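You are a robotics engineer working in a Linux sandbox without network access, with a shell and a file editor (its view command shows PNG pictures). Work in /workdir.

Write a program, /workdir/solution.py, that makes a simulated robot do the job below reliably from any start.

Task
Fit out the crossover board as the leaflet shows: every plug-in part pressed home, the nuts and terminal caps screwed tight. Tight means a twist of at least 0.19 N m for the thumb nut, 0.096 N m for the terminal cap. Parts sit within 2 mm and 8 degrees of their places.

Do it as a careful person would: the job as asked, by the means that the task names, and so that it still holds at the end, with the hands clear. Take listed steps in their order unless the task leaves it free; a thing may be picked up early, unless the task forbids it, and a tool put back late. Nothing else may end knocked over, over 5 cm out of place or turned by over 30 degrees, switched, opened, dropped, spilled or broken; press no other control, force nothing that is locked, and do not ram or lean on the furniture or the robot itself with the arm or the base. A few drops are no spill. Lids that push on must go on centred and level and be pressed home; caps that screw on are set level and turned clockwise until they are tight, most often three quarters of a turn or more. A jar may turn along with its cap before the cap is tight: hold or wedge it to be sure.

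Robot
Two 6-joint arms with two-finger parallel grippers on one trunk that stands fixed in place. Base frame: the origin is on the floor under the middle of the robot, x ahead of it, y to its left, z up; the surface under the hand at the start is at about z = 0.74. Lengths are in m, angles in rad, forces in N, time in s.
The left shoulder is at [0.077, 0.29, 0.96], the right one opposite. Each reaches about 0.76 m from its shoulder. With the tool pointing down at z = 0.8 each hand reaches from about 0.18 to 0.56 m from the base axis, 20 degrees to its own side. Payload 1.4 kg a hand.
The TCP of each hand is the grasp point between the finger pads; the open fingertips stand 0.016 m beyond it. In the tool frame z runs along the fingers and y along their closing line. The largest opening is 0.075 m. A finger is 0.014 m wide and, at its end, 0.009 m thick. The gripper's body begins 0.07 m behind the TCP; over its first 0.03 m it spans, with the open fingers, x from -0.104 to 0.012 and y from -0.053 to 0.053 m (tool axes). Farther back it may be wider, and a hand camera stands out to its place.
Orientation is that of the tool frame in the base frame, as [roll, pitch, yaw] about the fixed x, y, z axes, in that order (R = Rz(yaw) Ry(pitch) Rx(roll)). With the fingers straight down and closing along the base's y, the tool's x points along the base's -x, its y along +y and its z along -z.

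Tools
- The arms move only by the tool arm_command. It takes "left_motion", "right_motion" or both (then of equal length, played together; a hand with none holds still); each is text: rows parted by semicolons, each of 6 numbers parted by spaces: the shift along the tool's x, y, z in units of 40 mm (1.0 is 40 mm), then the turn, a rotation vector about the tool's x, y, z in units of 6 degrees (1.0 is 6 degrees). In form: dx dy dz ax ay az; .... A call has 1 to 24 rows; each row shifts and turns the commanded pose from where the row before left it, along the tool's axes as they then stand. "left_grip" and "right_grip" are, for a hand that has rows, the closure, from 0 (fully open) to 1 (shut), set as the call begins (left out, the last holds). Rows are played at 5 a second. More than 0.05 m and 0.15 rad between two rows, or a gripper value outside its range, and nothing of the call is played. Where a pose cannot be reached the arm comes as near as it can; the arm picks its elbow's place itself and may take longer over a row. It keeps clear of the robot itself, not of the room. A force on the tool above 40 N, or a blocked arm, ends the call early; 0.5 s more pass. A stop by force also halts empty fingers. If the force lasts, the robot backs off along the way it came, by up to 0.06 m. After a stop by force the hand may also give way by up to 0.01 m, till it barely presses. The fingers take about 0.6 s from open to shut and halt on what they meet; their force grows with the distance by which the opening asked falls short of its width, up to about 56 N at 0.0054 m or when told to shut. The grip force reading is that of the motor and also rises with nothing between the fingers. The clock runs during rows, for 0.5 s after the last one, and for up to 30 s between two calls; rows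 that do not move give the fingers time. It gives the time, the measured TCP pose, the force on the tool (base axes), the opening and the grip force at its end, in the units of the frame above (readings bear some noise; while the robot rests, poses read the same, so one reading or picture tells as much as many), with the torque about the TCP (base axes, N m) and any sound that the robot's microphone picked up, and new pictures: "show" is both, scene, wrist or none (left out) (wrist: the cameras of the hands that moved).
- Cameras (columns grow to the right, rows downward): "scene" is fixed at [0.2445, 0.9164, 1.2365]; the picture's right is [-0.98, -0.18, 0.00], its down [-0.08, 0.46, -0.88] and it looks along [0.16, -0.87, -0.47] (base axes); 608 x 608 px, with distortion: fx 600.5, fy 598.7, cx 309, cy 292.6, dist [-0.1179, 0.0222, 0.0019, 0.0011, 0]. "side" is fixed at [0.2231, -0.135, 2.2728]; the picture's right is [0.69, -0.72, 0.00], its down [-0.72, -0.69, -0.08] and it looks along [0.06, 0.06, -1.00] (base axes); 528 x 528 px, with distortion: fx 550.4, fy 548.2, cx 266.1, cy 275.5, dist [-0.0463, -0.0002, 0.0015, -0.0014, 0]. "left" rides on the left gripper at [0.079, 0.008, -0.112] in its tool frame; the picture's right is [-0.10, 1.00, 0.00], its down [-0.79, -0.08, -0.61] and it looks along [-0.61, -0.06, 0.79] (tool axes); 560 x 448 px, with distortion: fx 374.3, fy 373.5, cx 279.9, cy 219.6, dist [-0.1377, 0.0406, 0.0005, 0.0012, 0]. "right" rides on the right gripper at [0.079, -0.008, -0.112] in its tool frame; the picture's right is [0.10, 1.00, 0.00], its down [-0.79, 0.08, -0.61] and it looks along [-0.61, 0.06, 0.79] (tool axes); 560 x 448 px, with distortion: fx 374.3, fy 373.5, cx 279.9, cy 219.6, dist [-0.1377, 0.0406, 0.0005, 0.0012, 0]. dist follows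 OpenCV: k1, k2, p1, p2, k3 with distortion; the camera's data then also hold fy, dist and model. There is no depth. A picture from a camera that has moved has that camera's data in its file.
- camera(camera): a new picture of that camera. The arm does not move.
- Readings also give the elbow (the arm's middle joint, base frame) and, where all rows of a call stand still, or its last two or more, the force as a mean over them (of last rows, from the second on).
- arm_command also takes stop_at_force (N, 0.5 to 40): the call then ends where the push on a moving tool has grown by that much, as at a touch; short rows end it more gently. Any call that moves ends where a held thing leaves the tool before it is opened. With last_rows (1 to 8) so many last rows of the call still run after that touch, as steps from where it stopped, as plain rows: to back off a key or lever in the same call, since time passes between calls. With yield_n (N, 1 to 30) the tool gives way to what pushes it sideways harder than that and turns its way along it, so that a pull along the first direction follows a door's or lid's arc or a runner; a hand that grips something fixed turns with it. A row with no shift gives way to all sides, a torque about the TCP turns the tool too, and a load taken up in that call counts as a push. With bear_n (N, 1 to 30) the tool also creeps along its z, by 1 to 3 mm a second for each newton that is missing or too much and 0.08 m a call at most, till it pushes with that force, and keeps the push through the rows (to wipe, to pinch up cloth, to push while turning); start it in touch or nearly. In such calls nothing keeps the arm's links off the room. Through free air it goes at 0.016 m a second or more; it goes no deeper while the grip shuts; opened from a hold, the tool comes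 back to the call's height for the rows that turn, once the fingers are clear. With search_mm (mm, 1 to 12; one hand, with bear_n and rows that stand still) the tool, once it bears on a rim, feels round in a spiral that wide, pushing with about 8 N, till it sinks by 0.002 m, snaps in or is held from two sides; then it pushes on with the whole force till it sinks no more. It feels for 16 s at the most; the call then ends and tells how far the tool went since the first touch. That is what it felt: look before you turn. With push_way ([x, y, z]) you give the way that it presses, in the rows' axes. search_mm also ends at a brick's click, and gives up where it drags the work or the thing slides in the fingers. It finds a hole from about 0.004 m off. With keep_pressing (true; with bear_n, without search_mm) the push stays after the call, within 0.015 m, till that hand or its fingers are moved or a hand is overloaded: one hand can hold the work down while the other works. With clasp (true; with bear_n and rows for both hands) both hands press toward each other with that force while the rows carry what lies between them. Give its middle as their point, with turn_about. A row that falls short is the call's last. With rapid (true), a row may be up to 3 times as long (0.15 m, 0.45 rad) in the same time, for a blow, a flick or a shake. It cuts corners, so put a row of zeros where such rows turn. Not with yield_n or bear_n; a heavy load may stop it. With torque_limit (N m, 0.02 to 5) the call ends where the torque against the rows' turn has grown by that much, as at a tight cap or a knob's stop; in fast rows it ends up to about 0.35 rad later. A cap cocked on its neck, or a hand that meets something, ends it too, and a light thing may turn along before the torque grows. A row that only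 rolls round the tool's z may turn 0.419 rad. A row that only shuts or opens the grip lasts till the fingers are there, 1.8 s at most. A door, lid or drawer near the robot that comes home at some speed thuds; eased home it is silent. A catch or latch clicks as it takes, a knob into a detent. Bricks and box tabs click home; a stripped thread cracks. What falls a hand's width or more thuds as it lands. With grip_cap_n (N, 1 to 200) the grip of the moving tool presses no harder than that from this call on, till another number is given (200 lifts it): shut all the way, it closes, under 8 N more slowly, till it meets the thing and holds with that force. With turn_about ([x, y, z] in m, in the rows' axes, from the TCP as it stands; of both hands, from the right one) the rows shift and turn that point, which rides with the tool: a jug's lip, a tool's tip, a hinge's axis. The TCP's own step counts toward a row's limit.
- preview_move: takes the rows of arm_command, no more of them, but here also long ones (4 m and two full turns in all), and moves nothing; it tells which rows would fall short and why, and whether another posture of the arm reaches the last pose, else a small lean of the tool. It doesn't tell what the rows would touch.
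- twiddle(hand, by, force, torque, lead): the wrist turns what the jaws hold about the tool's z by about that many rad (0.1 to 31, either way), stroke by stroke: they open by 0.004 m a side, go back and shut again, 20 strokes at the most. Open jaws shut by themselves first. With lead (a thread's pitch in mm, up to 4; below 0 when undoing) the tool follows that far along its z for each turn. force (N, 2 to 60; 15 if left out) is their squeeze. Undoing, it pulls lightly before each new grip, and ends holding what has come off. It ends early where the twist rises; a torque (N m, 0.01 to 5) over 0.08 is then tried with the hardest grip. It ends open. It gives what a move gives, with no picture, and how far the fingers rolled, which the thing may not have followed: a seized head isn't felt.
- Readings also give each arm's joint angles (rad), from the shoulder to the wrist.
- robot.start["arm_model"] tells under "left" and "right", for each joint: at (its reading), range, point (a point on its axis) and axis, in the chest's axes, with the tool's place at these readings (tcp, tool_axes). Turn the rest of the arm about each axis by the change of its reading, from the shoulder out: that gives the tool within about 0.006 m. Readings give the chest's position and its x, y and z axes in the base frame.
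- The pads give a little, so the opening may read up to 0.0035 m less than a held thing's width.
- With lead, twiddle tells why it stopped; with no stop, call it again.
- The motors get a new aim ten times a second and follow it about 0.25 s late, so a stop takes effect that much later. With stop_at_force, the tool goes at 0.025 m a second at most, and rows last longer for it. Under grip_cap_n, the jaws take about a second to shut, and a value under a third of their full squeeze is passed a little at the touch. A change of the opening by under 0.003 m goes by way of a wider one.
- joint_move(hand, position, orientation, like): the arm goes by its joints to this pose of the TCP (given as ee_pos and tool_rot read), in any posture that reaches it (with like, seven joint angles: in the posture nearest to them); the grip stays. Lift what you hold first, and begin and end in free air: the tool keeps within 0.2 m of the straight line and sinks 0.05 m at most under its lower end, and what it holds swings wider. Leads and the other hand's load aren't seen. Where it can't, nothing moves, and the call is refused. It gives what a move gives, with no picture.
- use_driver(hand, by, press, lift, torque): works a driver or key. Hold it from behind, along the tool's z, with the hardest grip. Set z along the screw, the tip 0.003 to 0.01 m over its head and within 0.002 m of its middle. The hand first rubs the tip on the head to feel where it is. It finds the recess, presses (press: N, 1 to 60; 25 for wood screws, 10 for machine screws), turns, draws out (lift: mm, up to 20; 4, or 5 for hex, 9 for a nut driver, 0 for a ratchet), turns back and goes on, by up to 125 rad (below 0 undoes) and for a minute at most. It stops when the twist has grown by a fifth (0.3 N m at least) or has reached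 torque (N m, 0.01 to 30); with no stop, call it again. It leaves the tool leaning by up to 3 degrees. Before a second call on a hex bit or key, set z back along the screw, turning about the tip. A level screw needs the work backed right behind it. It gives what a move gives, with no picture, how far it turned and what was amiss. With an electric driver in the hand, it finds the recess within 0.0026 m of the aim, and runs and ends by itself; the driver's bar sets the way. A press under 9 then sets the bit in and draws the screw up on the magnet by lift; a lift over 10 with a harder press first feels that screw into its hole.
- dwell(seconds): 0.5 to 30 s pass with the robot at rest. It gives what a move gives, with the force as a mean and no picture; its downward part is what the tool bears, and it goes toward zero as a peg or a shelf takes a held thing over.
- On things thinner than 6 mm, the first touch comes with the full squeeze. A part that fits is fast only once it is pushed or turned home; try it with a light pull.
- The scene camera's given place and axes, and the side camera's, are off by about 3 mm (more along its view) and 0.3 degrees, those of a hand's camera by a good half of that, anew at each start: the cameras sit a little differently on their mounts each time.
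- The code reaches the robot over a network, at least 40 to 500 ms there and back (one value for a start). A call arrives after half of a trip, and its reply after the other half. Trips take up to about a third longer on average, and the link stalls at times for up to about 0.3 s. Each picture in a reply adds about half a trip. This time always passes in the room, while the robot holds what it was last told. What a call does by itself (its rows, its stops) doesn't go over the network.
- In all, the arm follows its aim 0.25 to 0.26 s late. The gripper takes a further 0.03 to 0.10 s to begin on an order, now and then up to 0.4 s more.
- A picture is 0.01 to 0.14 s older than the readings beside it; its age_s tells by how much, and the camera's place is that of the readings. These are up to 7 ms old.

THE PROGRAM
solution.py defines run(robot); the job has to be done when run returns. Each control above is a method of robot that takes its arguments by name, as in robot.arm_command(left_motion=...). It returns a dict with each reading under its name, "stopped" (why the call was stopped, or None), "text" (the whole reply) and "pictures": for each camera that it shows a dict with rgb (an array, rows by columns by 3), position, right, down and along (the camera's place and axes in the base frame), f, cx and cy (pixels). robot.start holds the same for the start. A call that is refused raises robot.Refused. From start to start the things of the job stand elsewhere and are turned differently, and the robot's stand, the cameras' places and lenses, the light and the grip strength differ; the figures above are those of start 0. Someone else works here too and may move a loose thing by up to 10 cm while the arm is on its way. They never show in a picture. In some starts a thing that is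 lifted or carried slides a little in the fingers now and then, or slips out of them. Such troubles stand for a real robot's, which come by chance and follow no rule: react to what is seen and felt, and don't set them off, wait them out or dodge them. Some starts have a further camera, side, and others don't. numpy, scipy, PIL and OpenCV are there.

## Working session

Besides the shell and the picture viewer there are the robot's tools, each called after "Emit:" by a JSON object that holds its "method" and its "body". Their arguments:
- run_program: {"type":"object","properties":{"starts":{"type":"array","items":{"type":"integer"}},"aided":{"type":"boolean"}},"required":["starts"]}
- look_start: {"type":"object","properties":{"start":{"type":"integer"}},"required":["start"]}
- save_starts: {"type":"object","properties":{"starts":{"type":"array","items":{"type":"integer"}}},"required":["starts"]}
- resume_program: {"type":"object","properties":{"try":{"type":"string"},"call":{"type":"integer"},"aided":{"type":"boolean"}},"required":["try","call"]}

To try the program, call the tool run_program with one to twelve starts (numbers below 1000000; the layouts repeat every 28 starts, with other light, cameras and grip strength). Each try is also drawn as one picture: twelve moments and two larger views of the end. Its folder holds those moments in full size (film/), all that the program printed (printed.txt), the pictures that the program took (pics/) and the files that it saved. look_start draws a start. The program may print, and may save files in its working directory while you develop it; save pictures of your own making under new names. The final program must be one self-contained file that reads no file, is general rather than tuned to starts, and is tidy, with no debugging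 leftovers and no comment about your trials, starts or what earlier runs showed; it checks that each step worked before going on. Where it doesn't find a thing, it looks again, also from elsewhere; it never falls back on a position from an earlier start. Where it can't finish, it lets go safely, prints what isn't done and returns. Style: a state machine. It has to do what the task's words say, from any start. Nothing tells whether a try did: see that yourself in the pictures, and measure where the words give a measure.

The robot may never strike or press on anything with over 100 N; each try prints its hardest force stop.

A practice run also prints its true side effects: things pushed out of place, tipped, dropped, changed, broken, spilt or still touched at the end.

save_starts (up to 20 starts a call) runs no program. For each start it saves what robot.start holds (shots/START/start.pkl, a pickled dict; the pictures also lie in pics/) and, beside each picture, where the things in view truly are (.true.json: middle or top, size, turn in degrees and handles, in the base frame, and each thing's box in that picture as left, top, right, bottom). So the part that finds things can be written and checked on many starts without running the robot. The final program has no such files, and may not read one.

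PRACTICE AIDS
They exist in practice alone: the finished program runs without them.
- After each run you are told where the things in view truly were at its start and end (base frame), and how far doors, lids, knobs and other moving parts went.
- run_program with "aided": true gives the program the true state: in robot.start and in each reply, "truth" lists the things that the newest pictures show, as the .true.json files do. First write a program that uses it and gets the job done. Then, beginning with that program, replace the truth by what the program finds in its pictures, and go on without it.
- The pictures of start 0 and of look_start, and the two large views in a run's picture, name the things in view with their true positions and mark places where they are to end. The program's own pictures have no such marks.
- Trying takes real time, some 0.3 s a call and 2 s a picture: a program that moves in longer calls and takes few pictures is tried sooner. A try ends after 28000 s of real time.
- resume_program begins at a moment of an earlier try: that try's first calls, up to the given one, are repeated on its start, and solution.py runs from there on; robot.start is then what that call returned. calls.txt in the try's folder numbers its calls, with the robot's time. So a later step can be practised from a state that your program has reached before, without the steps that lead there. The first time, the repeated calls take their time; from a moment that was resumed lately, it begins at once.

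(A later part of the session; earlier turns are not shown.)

```bash
cd /workdir; ls; wc -l src/*.py; ls dev runs; cat src/a_geom.py src/b_model.py
```

```text
dev
pics
runs
shots
solution.py
src
start0
  135 src/a_geom.py
  124 src/b_model.py
  234 src/c_view.py
   98 src/d_calib.py
   89 src/e_hand.py
  201 src/f_fit.py
   69 src/g_space.py
  200 src/h_rig.py
  169 src/i_move.py
  204 src/j_grasp.py
 1523 total
dev:
ba1.py
ba3.pkl
base0.py
base1.py
build.py
cam.py
data.py
exp1.py
fake.py
harness.py
kcal.py
kcal2.py
kcal3.py
kin0.py
lag.py
masks.pkl
meas.py
meas2.py
mont.py
mos.py
rec.py
sheet.py
sheet_a.png
sheet_b.png
sheet_c.png
stats.py
t.png
t1.py
t10.py
t11.py
t2.pkl
t2.png
t2.py
t3.png
t3.py
t4.py
t5.py
t6.py
t7.py
t8.py
t9.py
t_track.py

runs:
002_start1
004_start0
005_start0
005_start1
005_start3
005_start9
006_start0
import numpy as np
import cv2
from scipy.spatial.transform import Rotation

DEG = np.pi / 180
EX, EY, EZ = np.eye(3)


# ---------------------------------------------------------------- geometry
# Lengths are in mm. Poses are 4 x 4 matrices and may be stacked.

def turn(axis, angle):
    """Rotation about the x (0), y (1) or z (2) axis."""
    angle = np.asarray(angle, float)
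    i, j = (axis + 1) % 3, (axis + 2) % 3
    T = np.zeros(angle.shape + (4, 4))
    T[..., axis, axis] = T[..., 3, 3] = 1
    T[..., i, i] = T[..., j, j] = np.cos(angle)
    T[..., j, i] = np.sin(angle)
    T[..., i, j] = -T[..., j, i]
    return T


def shift(v):
    v = np.asarray(v, float)
    T = np.zeros(v.shape[:-1] + (4, 4)) + np.eye(4)
    T[..., :3, 3] = v
    return T


def twist(v):
    """Pose from a shift (first three) and a rotation vector (last three)."""
    v = np.asarray(v, float)
    T = shift(v[..., :3])
    T[..., :3, :3] = Rotation.from_rotvec(v[..., 3:].reshape(-1, 3)).as_matrix().reshape(v.shape[:-1] + (3, 3))
    return T


def untwist(T):
    turns = Rotation.from_matrix(T[..., :3, :3].reshape(-1, 3, 3)).as_rotvec()
    return np.concatenate([T[..., :3, 3], turns.reshape(T.shape[:-2] + (3,))], -1)


def inv(T):
    out = np.zeros_like(T)
    out[..., :3, :3] = np.swapaxes(T[..., :3, :3], -1, -2)
    out[..., :3, 3] = -np.einsum('...ji,...j->...i', T[..., :3, :3], T[..., :3, 3])
    out[..., 3, 3] = 1
    return out


def apply(T, points):
    return points @ np.swapaxes(T[..., :3, :3], -1, -2) + (T[..., None, :3, 3] if T.ndim > 2 else T[:3, 3])


def frame(x, z, origin):
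    """Pose with the given z axis, and its x axis as near to x as can be."""
    z = unit(z)
    y = unit(np.cross(z, x))
    T = shift(origin)
    T[:3, :3] = np.stack([np.cross(y, z), y, z], -1)
    return T


def unit(v):
    v = np.asarray(v, float)
    return v / (norm(v)[..., None] + 1e-12)


def norm(v):
    return np.sqrt(np.sum(np.square(v), -1))


def wrap(angle, period=2 * np.pi):
    return (angle + period / 2) % period - period / 2


def downward(point, yaw=0.0, tilt=0.0):
    """Tool pose that points down, tilted by tilt towards the heading yaw."""
    return shift(point) @ turn(2, yaw) @ turn(1, np.pi - np.asarray(tilt))


# -------------------------------------------------------------- kinematics
# Joint angles: base, shoulder, elbow, wrist pitch, wrist yaw, roll; alike for both arms.

SHOULDER, UPPER_ARM, FOREARM, FOREARM_BEND, WRIST = 20.0, 264.0, 252.2, 0.2402, 74.0
HAND = np.array([44.0, 0.0, 166.3])
JOINT_LOW = np.array([-2.5, -1.53, 0.36, -1.53, -1.53, -2.05])
JOINT_HIGH = np.array([2.5, 2.05, 3.05, 1.53, 1.53, 2.05])


def arm_points(q):
    """Shoulder, elbow, wrist pitch joint and wrist centre, from the arm's base."""
    pitch = np.stack([q[..., 1], q[..., 1] + q[..., 2] - FOREARM_BEND, q[..., 1:4].sum(-1)], -1)
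    links = np.array([UPPER_ARM, FOREARM, WRIST])
    zero = np.zeros(q.shape[:-1] + (1,))
    out = SHOULDER + np.concatenate([zero, np.cumsum(links * np.sin(pitch), -1)], -1)
    up = np.concatenate([zero, np.cumsum(links * np.cos(pitch), -1)], -1)
    return np.stack([out * np.cos(q[..., :1]), out * np.sin(q[..., :1]), up], -1)


def forward(q):
    T = turn(2, q[..., 0]) @ turn(1, q[..., 1:4].sum(-1)) @ turn(0, q[..., 4]) @ turn(2, q[..., 5])
    T[..., :3, 3] = arm_points(q)[..., 3, :] + T[..., :3, :3] @ HAND
    return T


def inverse(T):
    """Joint angles for a tool pose; beyond reach the elbow's angle falls below its range."""
    centre = T[..., :3, 3] - T[..., :3, :3] @ HAND
    heading = np.arctan2(centre[..., 1], centre[..., 0])
    M = turn(2, -heading) @ T
    pitch = np.arctan2(M[..., 0, 2], M[..., 2, 2]) % (2 * np.pi)
    out = np.hypot(centre[..., 0], centre[..., 1]) - SHOULDER - WRIST * np.sin(pitch)
    up = centre[..., 2] - WRIST * np.cos(pitch)
    cosine = (out ** 2 + up ** 2 - UPPER_ARM ** 2 - FOREARM ** 2) / (2 * UPPER_ARM * FOREARM)
    bend = np.arccos(np.clip(cosine, -1, 1))
    shoulder = np.arctan2(out, up) - np.arctan2(FOREARM * np.sin(bend), UPPER_ARM + FOREARM * np.cos(bend))
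    elbow = bend + FOREARM_BEND
    return np.stack([heading, shoulder, elbow - np.maximum(cosine - 1, 0), pitch - shoulder - elbow,
                     -np.arcsin(np.clip(M[..., 1, 2], -1, 1)), np.arctan2(M[..., 1, 0], M[..., 1, 1])], -1)


def joint_room(q):
    """Distance of the nearest joint from the end of its range."""
    return np.minimum(q - JOINT_LOW, JOINT_HIGH - q).min(-1)


def weight_torques(q):
    """Rough torques (N m) of the arm's own weight."""
    pitch = q[..., 1:4].sum(-1)
    wrist = (0.82 + 0.47 * np.cos(q[..., 4])) * np.sin(pitch)
    elbow = wrist + 4.6 * np.sin(q[..., 1] + q[..., 2] - FOREARM_BEND)
    shoulder = elbow + 7.8 * np.sin(q[..., 1])
    return np.stack([0 * wrist, shoulder, elbow, wrist, 0.47 * np.sin(q[..., 4]) * np.cos(pitch), 0 * wrist], -1)
from a_geom import *
from dataclasses import dataclass


# ------------------------------------------------------------------ the kit
# Board frame: origin in the middle of the printed face, x towards the coils, y towards the rails.

TABLE = -16.0
TABLE_FRONT = -150.0
SOCKET_TOP = 9.0
PIN_LENGTH = 8.0


@dataclass(frozen=True)
class Kind:
    """A sort of part. Its frame lies in the middle of the body: z up when fitted, y along the pins' row."""
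    name: str
    size: tuple
    colour: str
    pitch: float = 0.0
    round: bool = False
    torque: float = 0.0

    @property
    def half(self):
        return np.array(self.size) / 2

    @property
    def rims(self):
        """Circular edges of a round part: radius, height, and how many faces show them."""
        radius, _, top = self.half
        return [(radius, top, 2), (radius, -top, 2)]


LARGE_COIL = Kind('large coil', (56, 56, 26), 'black', round=True)
MEDIUM_COIL = Kind('medium coil', (44, 44, 22), 'white', round=True)
SMALL_COIL = Kind('small coil', (34, 34, 18), 'green', round=True)
NUT = Kind('thumb nut', (26, 26, 13), 'brass', round=True, torque=0.19)
RED_CAP = Kind('red terminal cap', (20, 20, 18), 'red', round=True, torque=0.096)
BLACK_CAP = Kind('black terminal cap', (20, 20, 18), 'black', round=True, torque=0.096)
FILM = Kind('film capacitor', (16, 31, 25), 'red', 22.5)
BOX = Kind('box capacitor', (13, 26, 20), 'yellow', 15)
CAN = Kind('can capacitor', (22, 22, 32), 'blue', 10, round=True)
LINK = Kind('link plug', (12, 16, 22), 'purple', 8)
CEMENT = Kind('cement resistor', (12, 26, 26), 'white', 18)
POWER = Kind('power resistor', (12, 20, 30), 'green', 12.5)
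FUSE = Kind('tweeter fuse', (10, 29, 20), 'orange', 20)
LOAD = Kind('load plug', (18, 36, 22), 'grey', 26)


@dataclass(frozen=True)
class Place:
    """Where a part belongs: on a seat at (x, y, z), with the top of its stud or socket at mouth."""
    kind: Kind
    x: float
    y: float
    z: float = SOCKET_TOP
    mouth: float = SOCKET_TOP

    @property
    def pose(self):
        return shift([self.x, self.y, self.z + self.kind.half[2]])


LEAFLET_STEPS = [
    [Place(LARGE_COIL, 55, 105, 0, 36), Place(MEDIUM_COIL, 55, 20, 0, 32), Place(SMALL_COIL, 55, -55, 0, 28)],
    [Place(NUT, 55, 105, 26, 36), Place(NUT, 55, 20, 22, 32), Place(NUT, 55, -55, 18, 28),
     Place(RED_CAP, 62, -124, 12, 22), Place(BLACK_CAP, 4, -124, 12, 22)],
    [Place(FILM, -10, 115), Place(FILM, -10, 15)],
    [Place(BOX, -10, 65), Place(CAN, -10, -35), Place(LINK, -10, -78)],
    [Place(CEMENT, -62, 115), Place(POWER, -62, 65), Place(CEMENT, -62, 15)],
    [Place(FUSE, -62, -40), Place(LOAD, -62, -105)],
]
PLACES = [place for step in LEAFLET_STEPS for place in step]
SOCKETS = [place for place in PLACES if place.kind.pitch]
RAIL_X, RAIL_Y, RAIL_WIDTH = (40.0, -50.0), (185.0, 435.0), 32.0


class Solid:
    """A box, or a cylinder about its z axis."""

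    def __init__(self, pose, half, round=False):
        self.pose, self.half, self.round = pose, np.array(half, float), round
        self.centre, self.extent = pose[:3, 3], np.abs(pose[:3, :3]) @ self.half

    def distance(self, points):
        p = np.abs((points - self.pose[:3, 3]) @ self.pose[:3, :3])
        if self.round:
            d = np.stack([np.hypot(p[..., 0], p[..., 1]) - self.half[0], p[..., 2] - self.half[2]], -1)
        else:
            d = p - self.half
        return norm(np.maximum(d, 0)) + np.minimum(d.max(-1), 0)

    def hides(self, eye, points, margin=0.0):
        """Whether the lines of sight from the eye to the points pass through the solid."""
        start = (eye - self.pose[:3, 3]) @ self.pose[:3, :3]
        way = (points - eye) @ self.pose[:3, :3] + 1e-9
        half = self.half + margin
        a, b = (-half - start) / way, (half - start) / way
        near, far = np.minimum(a, b).max(-1), np.maximum(a, b).min(-1)
        if self.round:
            square = np.sum(way[..., :2] ** 2, -1)
            middle = -(way[..., :2] @ start[:2]) / square
            spread = middle ** 2 - (start[:2] @ start[:2] - half[0] ** 2) / square
            root = np.sqrt(np.maximum(spread, 0))
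            near, far = np.maximum(near, middle - root), np.minimum(far, middle + root)
        return (near < far) & (near < 1) & (far > 0)


def block(x, y, z, round=False):
    low, high = np.transpose([x, y, z]).astype(float)
    return Solid(shift((low + high) / 2), (high - low) / 2, round)


def post(x, y, radius, top):
    return block((x - radius, x + radius), (y - radius, y + radius), (0, top), True)


BOARD = [block((-103, 103), (-158, 158), (TABLE, -4)), block((-95, 95), (-150, 150), (TABLE, 0))]
RAILS = [block((x - RAIL_WIDTH / 2, x + RAIL_WIDTH / 2), RAIL_Y, (TABLE, 0)) for x in RAIL_X]
FITTINGS = ([block((s.x - 5, s.x + 5), (s.y - s.kind.pitch / 2 - 4, s.y + s.kind.pitch / 2 + 4), (0, SOCKET_TOP))
             for s in SOCKETS]
            + [post(p.x, p.y, 2.5, p.mouth) for p in PLACES if p.kind.torque]
            + [post(p.x, p.y, 11, p.z) for p in PLACES if p.kind in (RED_CAP, BLACK_CAP)])
```

```bash
cd /workdir; cat src/c_view.py src/d_calib.py
```

```text
from b_model import *
from functools import cached_property


# ----------------------------------------------------------------- pictures

class View:
    """A picture, with its camera's pose in the board frame, a mask of what the gripper leaves free,
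    and the things that may stand in the way."""

    def __init__(self, picture, pose):
        self.rgb = np.ascontiguousarray(picture['rgb'])
        self.pose = pose
        self.focal = np.array([picture['f'], picture.get('fy', picture['f'])])
        self.centre = np.array([picture['cx'], picture['cy']])
        self.dist = np.array(picture.get('dist', np.zeros(5)), float)
        self.free = np.ones(self.rgb.shape[:2], np.uint8)
        self.hands = []

    @cached_property
    def light(self):
        return np.log(self.rgb.astype(np.float32) + 25)

    @property
    def eye(self):
        return self.pose[:3, 3]

    def pixels(self, local):
        """Pixels of points in the camera's frame; points behind or far beside it land outside the picture."""
        depth = np.maximum(local[..., 2], 1e-3)
        x, y = local[..., 0] / depth, local[..., 1] / depth
        r2 = x * x + y * y
        k1, k2, p1, p2 = self.dist[:4]
        gain = 1 + np.minimum(r2, 1.5) * (k1 + k2 * np.minimum(r2, 1.5))
        uv = np.stack([x * gain + 2 * p1 * x * y + p2 * (r2 + 2 * x * x),
                       y * gain + 2 * p2 * x * y + p1 * (r2 + 2 * y * y)], -1)
        return np.where(r2[..., None] < 4, uv * self.focal + self.centre, -999.0)

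    def project(self, points):
        return self.pixels((points - self.eye) @ self.pose[:3, :3])

    def rays(self, uv):
        uv = np.asarray(uv, float)
        K = np.array([[self.focal[0], 0, self.centre[0]], [0, self.focal[1], self.centre[1]], [0, 0, 1]])
        flat = cv2.undistortPoints(uv.reshape(-1, 1, 2), K, self.dist).reshape(uv.shape)
        return unit(np.concatenate([flat, np.ones(uv.shape[:-1] + (1,))], -1)) @ self.pose[:3, :3].T

    def on_level(self, uv, z):
        rays = self.rays(uv)
        return self.eye + rays * ((z - self.eye[2]) / np.minimum(rays[..., 2:], -1e-3))

    def sees(self, uv):
        return sample(self.free, uv, cv2.INTER_NEAREST) > 0

    def in_sight(self, points, solids=()):
        """Whether the points lie in the picture, hidden neither by a hand nor by one of the solids."""
        uv = self.project(points)
        seen = np.all((uv > 4) & (uv < np.array(self.rgb.shape[1::-1]) - 5), -1)
        for thing in self.hands + list(solids):
            seen[seen] = ~thing.hides(self.eye, points[seen], 0.3)
        return seen

    def scale(self, point):
        """Pixels per mm at a point."""
        return self.focal[0] / norm(point - self.eye)


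def sample(image, uv, how=cv2.INTER_LINEAR):
    flat = uv.reshape(-1, 2).astype(np.float32)
    rows = np.zeros((len(flat) // 512 + 1) * 512 * 2, np.float32).reshape(-1, 2)
    rows[:len(flat)] = flat
    out = cv2.remap(image, rows.reshape(-1, 512, 2), None, how)
    return out.reshape((-1,) + image.shape[2:])[:len(flat)].reshape(uv.shape[:-1] + image.shape[2:])


def camera_pose(picture):
    return frame(picture['right'], picture['along'], 1000 * np.asarray(picture['position']))


def stroke(a, b, count=6):
    return np.linspace(a, b, count)


def arcs(centre, radius, pieces, count=6):
    angles = 2 * np.pi * (np.arange(pieces)[:, None] + np.linspace(0.08, 0.92, count)) / pieces
    return list(np.asarray(centre) + radius * np.stack([np.cos(angles), np.sin(angles), 0 * angles], -1))


def normals(uv):
    """Unit normals to strokes of pixels."""
    along = unit(np.gradient(uv, axis=-2))
    return np.stack([along[..., 1], -along[..., 0]], -1)


def profiles(image, uv, across, weights, offsets):
    """The picture across each stroke, averaged along the stroke."""
    values = sample(image, uv[:, :, None] + across[:, :, None] * offsets[:, None])
    weights = (weights / (weights.sum(1, keepdims=True) + 1e-9)).astype(np.float32)
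    return np.einsum('nk,nk...->n...', weights, values)


def peaks(response, offsets, preference):
    """Offset and height of the best peak of each row."""
    inner = response[:, 1:-1]
    is_peak = (inner >= response[:, :-2]) & (inner > response[:, 2:])
    best = np.argmax(np.where(is_peak, inner * preference[1:-1], -1), 1)
    rows = np.arange(len(response))
    left, top, right = (response[rows, best + k] for k in range(3))
    fraction = np.clip(0.5 * (left - right) / np.minimum(left - 2 * top + right, -1e-9), -0.5, 0.5)
    return offsets[best + 1] + fraction * (offsets[1] - offsets[0]), top * is_peak[rows, best]


# --------------------------------------------------------- finding the board

def board_marks():
    """Strokes along the board's white print, and along the brass rings of its sockets."""
    lines, rings = [], []
    for place in PLACES:
        x, y, (half_x, half_y, _) = place.x, place.y, place.kind.half + 1.8
        if place.kind.pitch:
            for side in (-1, 1):
                lines.append(stroke([x - half_x + 1.5, y + side * half_y, 0], [x + half_x - 1.5, y + side * half_y, 0]))
                for end in (-1, 1):
                    lines.append(stroke([x + side * half_x, y + end, 0], [x + side * half_x, y + end * (half_y - 1.5), 0]))
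                rings += arcs([x, y + side * place.kind.pitch / 2, SOCKET_TOP], 2.6, 4)
        elif place.z == 0:
            lines += arcs([x, y, 0], half_x - 0.6, 12)
    return np.array(lines), np.array(rings)


PRINT_LINES, BRASS_RINGS = board_marks()


def match_marks(view, solids, radius):
    """Offsets of the board's marks from where the view's pose puts them."""
    offsets = np.arange(-radius - 2.5, radius + 2.6, 0.5)
    found = []
    for marks, channel, least in ((PRINT_LINES, 2, 0.07), (BRASS_RINGS, 0, 0.1)):
        uv = view.project(marks)
        across = normals(uv)
        seen = view.sees(uv + radius * across) & view.sees(uv - radius * across)
        if marks is BRASS_RINGS:
            seen &= (radius < 3) & (norm(uv[:, 0] - uv[:, -1]) > 5)[:, None]
        keep = seen.sum(1) >= 4
        marks, uv, across, seen = marks[keep], uv[keep], across[keep], seen[keep]
        for solid in solids:
            seen &= ~solid.hides(view.eye, marks + [0, 0, 0.6], 0.5)
        keep = seen.sum(1) >= 4
        marks, uv, across, seen = marks[keep], uv[keep], across[keep], seen[keep]
        if not len(marks):
            continue
        p = profiles(view.light[..., channel], uv, across, seen, offsets)
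        ridge = p[:, 4:-4] - 0.5 * (p[:, :-8] + p[:, 8:])
        ridge *= (p[:, 4:-4] > p[:, :-8]) & (p[:, 4:-4] > p[:, 8:])
        offset, height = peaks(ridge, offsets[4:-4], 1 / (1 + (offsets[4:-4] / radius) ** 2))
        middle = np.round((seen * np.arange(6)).sum(1) / seen.sum(1)).astype(int)
        rows = np.arange(len(marks))
        target = (uv[rows, middle] * across[rows, middle]).sum(-1) + offset
        found.append((marks[rows, middle], across[rows, middle], target, height > least))
    if not found:
        return None
    return [np.concatenate(column) for column in zip(*found)]


def track_board(view, solids, spread):
    """Refine the view's pose on the board's marks, from within spread mm.

    Returns the pose and its information matrix (for a twist in the camera's frame), or None."""
    first = view.pose
    pivot = shift([0, 0, 150])
    prior = np.diag(1 / np.array([spread] * 3 + [spread / 200] * 3) ** 2)
    steps = np.vstack([np.zeros(6), np.diag([0.1] * 3 + [0.001] * 3)])
    state, result = np.zeros(6), None
    radii = [r for r in (12, 8, 5) if r <= 2.5 * spread + 2] + [3, 2]
    for radius in radii:
        matches = match_marks(view, solids, radius)
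        if matches is None or matches[3].sum() < 10:
            result = None
            break
        points, across, target = (column[matches[3]] for column in matches[:3])
        for width in np.geomspace(radius / 2, max(radius / 8, 0.4), 4):
            poses = first @ pivot @ twist(state + steps) @ inv(pivot)
            error = (view.pixels(apply(inv(poses), points)) * across).sum(-1) - target
            J = (error[1:] - error[0]).T / steps[1:].diagonal()
            weight = 1 / (1 + (error[0] / width) ** 2) ** 2 / 0.4 ** 2
            information = J.T @ (J * weight[:, None])
            state = state - np.linalg.solve(information + prior, J.T @ (weight * error[0]) + prior @ state)
        view.pose = first @ pivot @ twist(state) @ inv(pivot)
        good = np.sum(np.abs(error[0]) < 0.7)
        result = (view.pose, information, good, len(matches[3])) if good >= max(10, 0.45 * len(matches[3])) else None
    view.pose = first
    return result


def board_sketch(step):
    """A top view of the board and its rails: how brown they are, and their dark and white details."""
    x, y = np.meshgrid(np.arange(-125, 125, step), np.arange(-180, 280, step), indexing='ij')
    grid = np.stack([x, y, np.full(x.shape, -5.0)], -1)
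    brown = np.any([solid.distance(grid) < 0 for solid in BOARD + RAILS], 0).astype(np.float32)
    detail = -np.any([solid.distance(grid + [0, 0, 9]) < 0.5 for solid in FITTINGS], 0).astype(np.float32)
    cells = np.round((PRINT_LINES.reshape(-1, 3)[:, :2] - grid[0, 0, :2]) / step).astype(int)
    detail[cells[:, 0], cells[:, 1]] += 0.4
    return np.dstack([brown, detail]), grid[0, 0, :2]


def search_board(view, area, tilts=(0.0,), yaws=np.arange(-12, 13, 3) * DEG):
    """Guesses, best first, at the camera's true pose, with the board's middle within area of where it is expected."""
    step = 3.0
    sketch, corner = board_sketch(step)
    x, y = np.meshgrid(np.arange(corner[0] - area, 125 + area, step), np.arange(corner[1] - area, 280 + area, step),
                       indexing='ij')
    grid = np.stack([x, y, 0 * x], -1)
    sketch = cv2.GaussianBlur(sketch, (0, 0), 1.0)
    light = np.log(view.rgb.astype(np.float32) + 15)
    pivot = tuple(-corner[::-1] / step)
    guesses = []
    for tilt in tilts:
        pose = view.pose @ turn(0, tilt)
        uv = view.pixels(apply(inv(pose), grid))
        seen = view.sees(uv).astype(np.float32)
        top = sample(light, uv)
        brown = np.clip(top[..., 0] - top[..., 2] - 0.1, 0, 0.4) / 0.4
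        brown = cv2.GaussianBlur((brown - 0.4) * seen, (0, 0), 1.0)
        grey = top.mean(-1)
        surround = cv2.GaussianBlur(grey * seen, (0, 0), 4) / (cv2.GaussianBlur(seen, (0, 0), 4) + 1e-3)
        detail = cv2.GaussianBlur(np.clip(grey - surround, -0.5, 0.5) * seen, (0, 0), 0.7)
        for yaw in yaws:
            turned = cv2.warpAffine(sketch, cv2.getRotationMatrix2D(pivot, yaw / DEG, 1), sketch.shape[1::-1])
            score = cv2.matchTemplate(np.dstack([brown, detail]), (turned - np.float32([0.5, 0])) * np.float32([1, 25]),
                                      cv2.TM_CCORR)
            i, j = np.unravel_index(np.argmax(score), score.shape)
            board = shift([i * step - area, j * step - area, 0]) @ turn(2, yaw)
            guesses.append((score[i, j], inv(board) @ pose))
    return [pose for _, pose in sorted(guesses, key=lambda guess: -guess[0])]
from c_view import *


# -------------------------------------------------------------- calibration

SIDES = ('left', 'right')
ARM_BASE = {'left': shift([60, 300, 960]), 'right': shift([60, -300, 960])}
MOUNT = {side: frame([-0.0975 * sign, 0.9952, 0], [-0.6094, -0.0597 * sign, 0.7906], [79, 8 * sign, -112])
         for side, sign in zip(SIDES, (1, -1))}
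PIVOT = shift([0, 0, 150])
SEAT_SPREAD = np.array([1.2, 1.2, 2.0, 0.2 * DEG, 0.2 * DEG, 0.2 * DEG])


def read_pose(reply, side):
    pose = shift(1000 * np.asarray(reply[side + '_ee_pos'], float))
    pose[:3, :3] = Rotation.from_euler('xyz', reply[side + '_tool_rot']).as_matrix()
    return pose


class Calibration:
    """What the joints' readings mean in the board frame, fitted to the hand cameras' views of the board.

    The unknowns are the board's place and turn, and for each arm the error of its base, the joints' zeros,
    their sag under the arm's weight, their backlash, and the seat of its camera."""

    ARM_USUAL = DEG * np.concatenate([np.zeros(12), [0, 0.1, 0.2, 0.7, 0.5, 0], [-0.1] + [-0.04] * 5, np.zeros(6)])
    ARM_SPREAD = np.concatenate([[2.0] * 3, [0.3 * DEG] * 3, DEG * np.array([1.2, 1.2, 1.2, 3, 3, 3]),
                                 DEG * np.array([0.01, 0.1, 0.1, 0.3, 0.3, 0.01]), [0.04 * DEG] * 6, SEAT_SPREAD])
    USUAL = np.concatenate([[425, 20, 756, 0], ARM_USUAL, ARM_USUAL])
    SPREAD = np.concatenate([[70, 70, 4, 4 * DEG], ARM_SPREAD, ARM_SPREAD])
    MISFIT = np.diag(np.array([0.3] * 3 + [0.08 * DEG] * 3) ** 2)

    def __init__(self):
        self.sightings = {side: [] for side in SIDES}
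        self.seats = {}
        self.state = np.zeros(len(self.USUAL))
        self.covariance = np.eye(len(self.USUAL))
        self.arms = self.unpack(self.state)

    def unpack(self, state):
        values = self.USUAL + state * self.SPREAD
        to_board = inv(shift(values[..., :3]) @ turn(2, values[..., 3]))
        arms = {'base': to_board}
        for side, v in zip(SIDES, (values[..., 4:34], values[..., 34:])):
            arms[side] = dict(origin=to_board @ ARM_BASE[side] @ twist(v[..., :6]), zero=v[..., 6:12], sag=v[..., 12:18],
                              lash=v[..., 18:24], mount=MOUNT[side] @ twist(v[..., 24:]))
        return arms

    def true_joints(self, side, joints, sense=0.0, arms=None):
        arm = (arms or self.arms)[side]
        return joints + arm['zero'] + arm['sag'] * weight_torques(joints) + arm['lash'] * sense

    def tool(self, side, joints, sense=0.0, arms=None):
        return (arms or self.arms)[side]['origin'] @ forward(self.true_joints(side, joints, sense, arms))

    def camera(self, side, joints, sense=0.0, arms=None):
        return self.tool(side, joints, sense, arms) @ (arms or self.arms)[side]['mount']

    def joints(self, side, pose):
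        """Readings at which the tool truly has this pose."""
        arm = self.arms[side]
        true = inverse(inv(arm['origin']) @ pose) - arm['zero']
        return true - arm['sag'] * weight_torques(true - arm['sag'] * weight_torques(true))

    def variants(self):
        """The present fit, and one copy of it for a small step in each unknown."""
        steps = np.vstack([np.zeros(len(self.state)), 1e-3 * np.eye(len(self.state))])
        return self.unpack((self.state + steps)[:, None])

    def doubt(self, side, joints):
        """How far (mm) a point ahead of the camera may lie from where it is expected."""
        poses = self.camera(side, joints, 0.0, self.variants())[:, 0] @ shift([0, 0, 220])
        J = (poses[1:, :3, 3] - poses[0, :3, 3]).T / 1e-3
        return np.sqrt(np.linalg.eigvalsh(J @ self.covariance @ J.T)[-1] + 0.25)

    def add(self, side, joints, sense, pose, information):
        covariance = np.linalg.inv(information + 1e-3 * np.eye(6)) + self.MISFIT
        self.sightings[side].append((joints, sense, inv(pose @ PIVOT), np.linalg.cholesky(np.linalg.inv(covariance)).T))

    def misfits(self, side, arms):
        joints, sense, seen, whiten = (np.array(column) for column in zip(*self.sightings[side]))
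        return np.einsum('nij,...nj->...ni', whiten, untwist(seen @ self.camera(side, joints, sense, arms) @ PIVOT))

    def fit(self, rounds=2):
        for _ in range(rounds):
            arms = self.variants()
            matrix, vector = np.eye(len(self.state)), self.state.copy()
            errors = [self.misfits(side, arms) for side in SIDES if self.sightings[side]]
            errors += [untwist(inv(seat) @ arms[side]['mount']) @ whiten.T for side, (seat, whiten) in self.seats.items()]
            for error in errors:
                size = np.mean(error[0] ** 2, -1, keepdims=True)
                error = error / np.sqrt(1 + size / max(4, 4 * np.median(size)))
                J = (error[1:] - error[0]).reshape(len(self.state), -1) / 1e-3
                matrix += J @ J.T
                vector += J @ error[0].ravel()
            self.covariance = np.linalg.inv(matrix)
            self.state = self.state - self.covariance @ vector
        self.arms = self.unpack(self.state)
```

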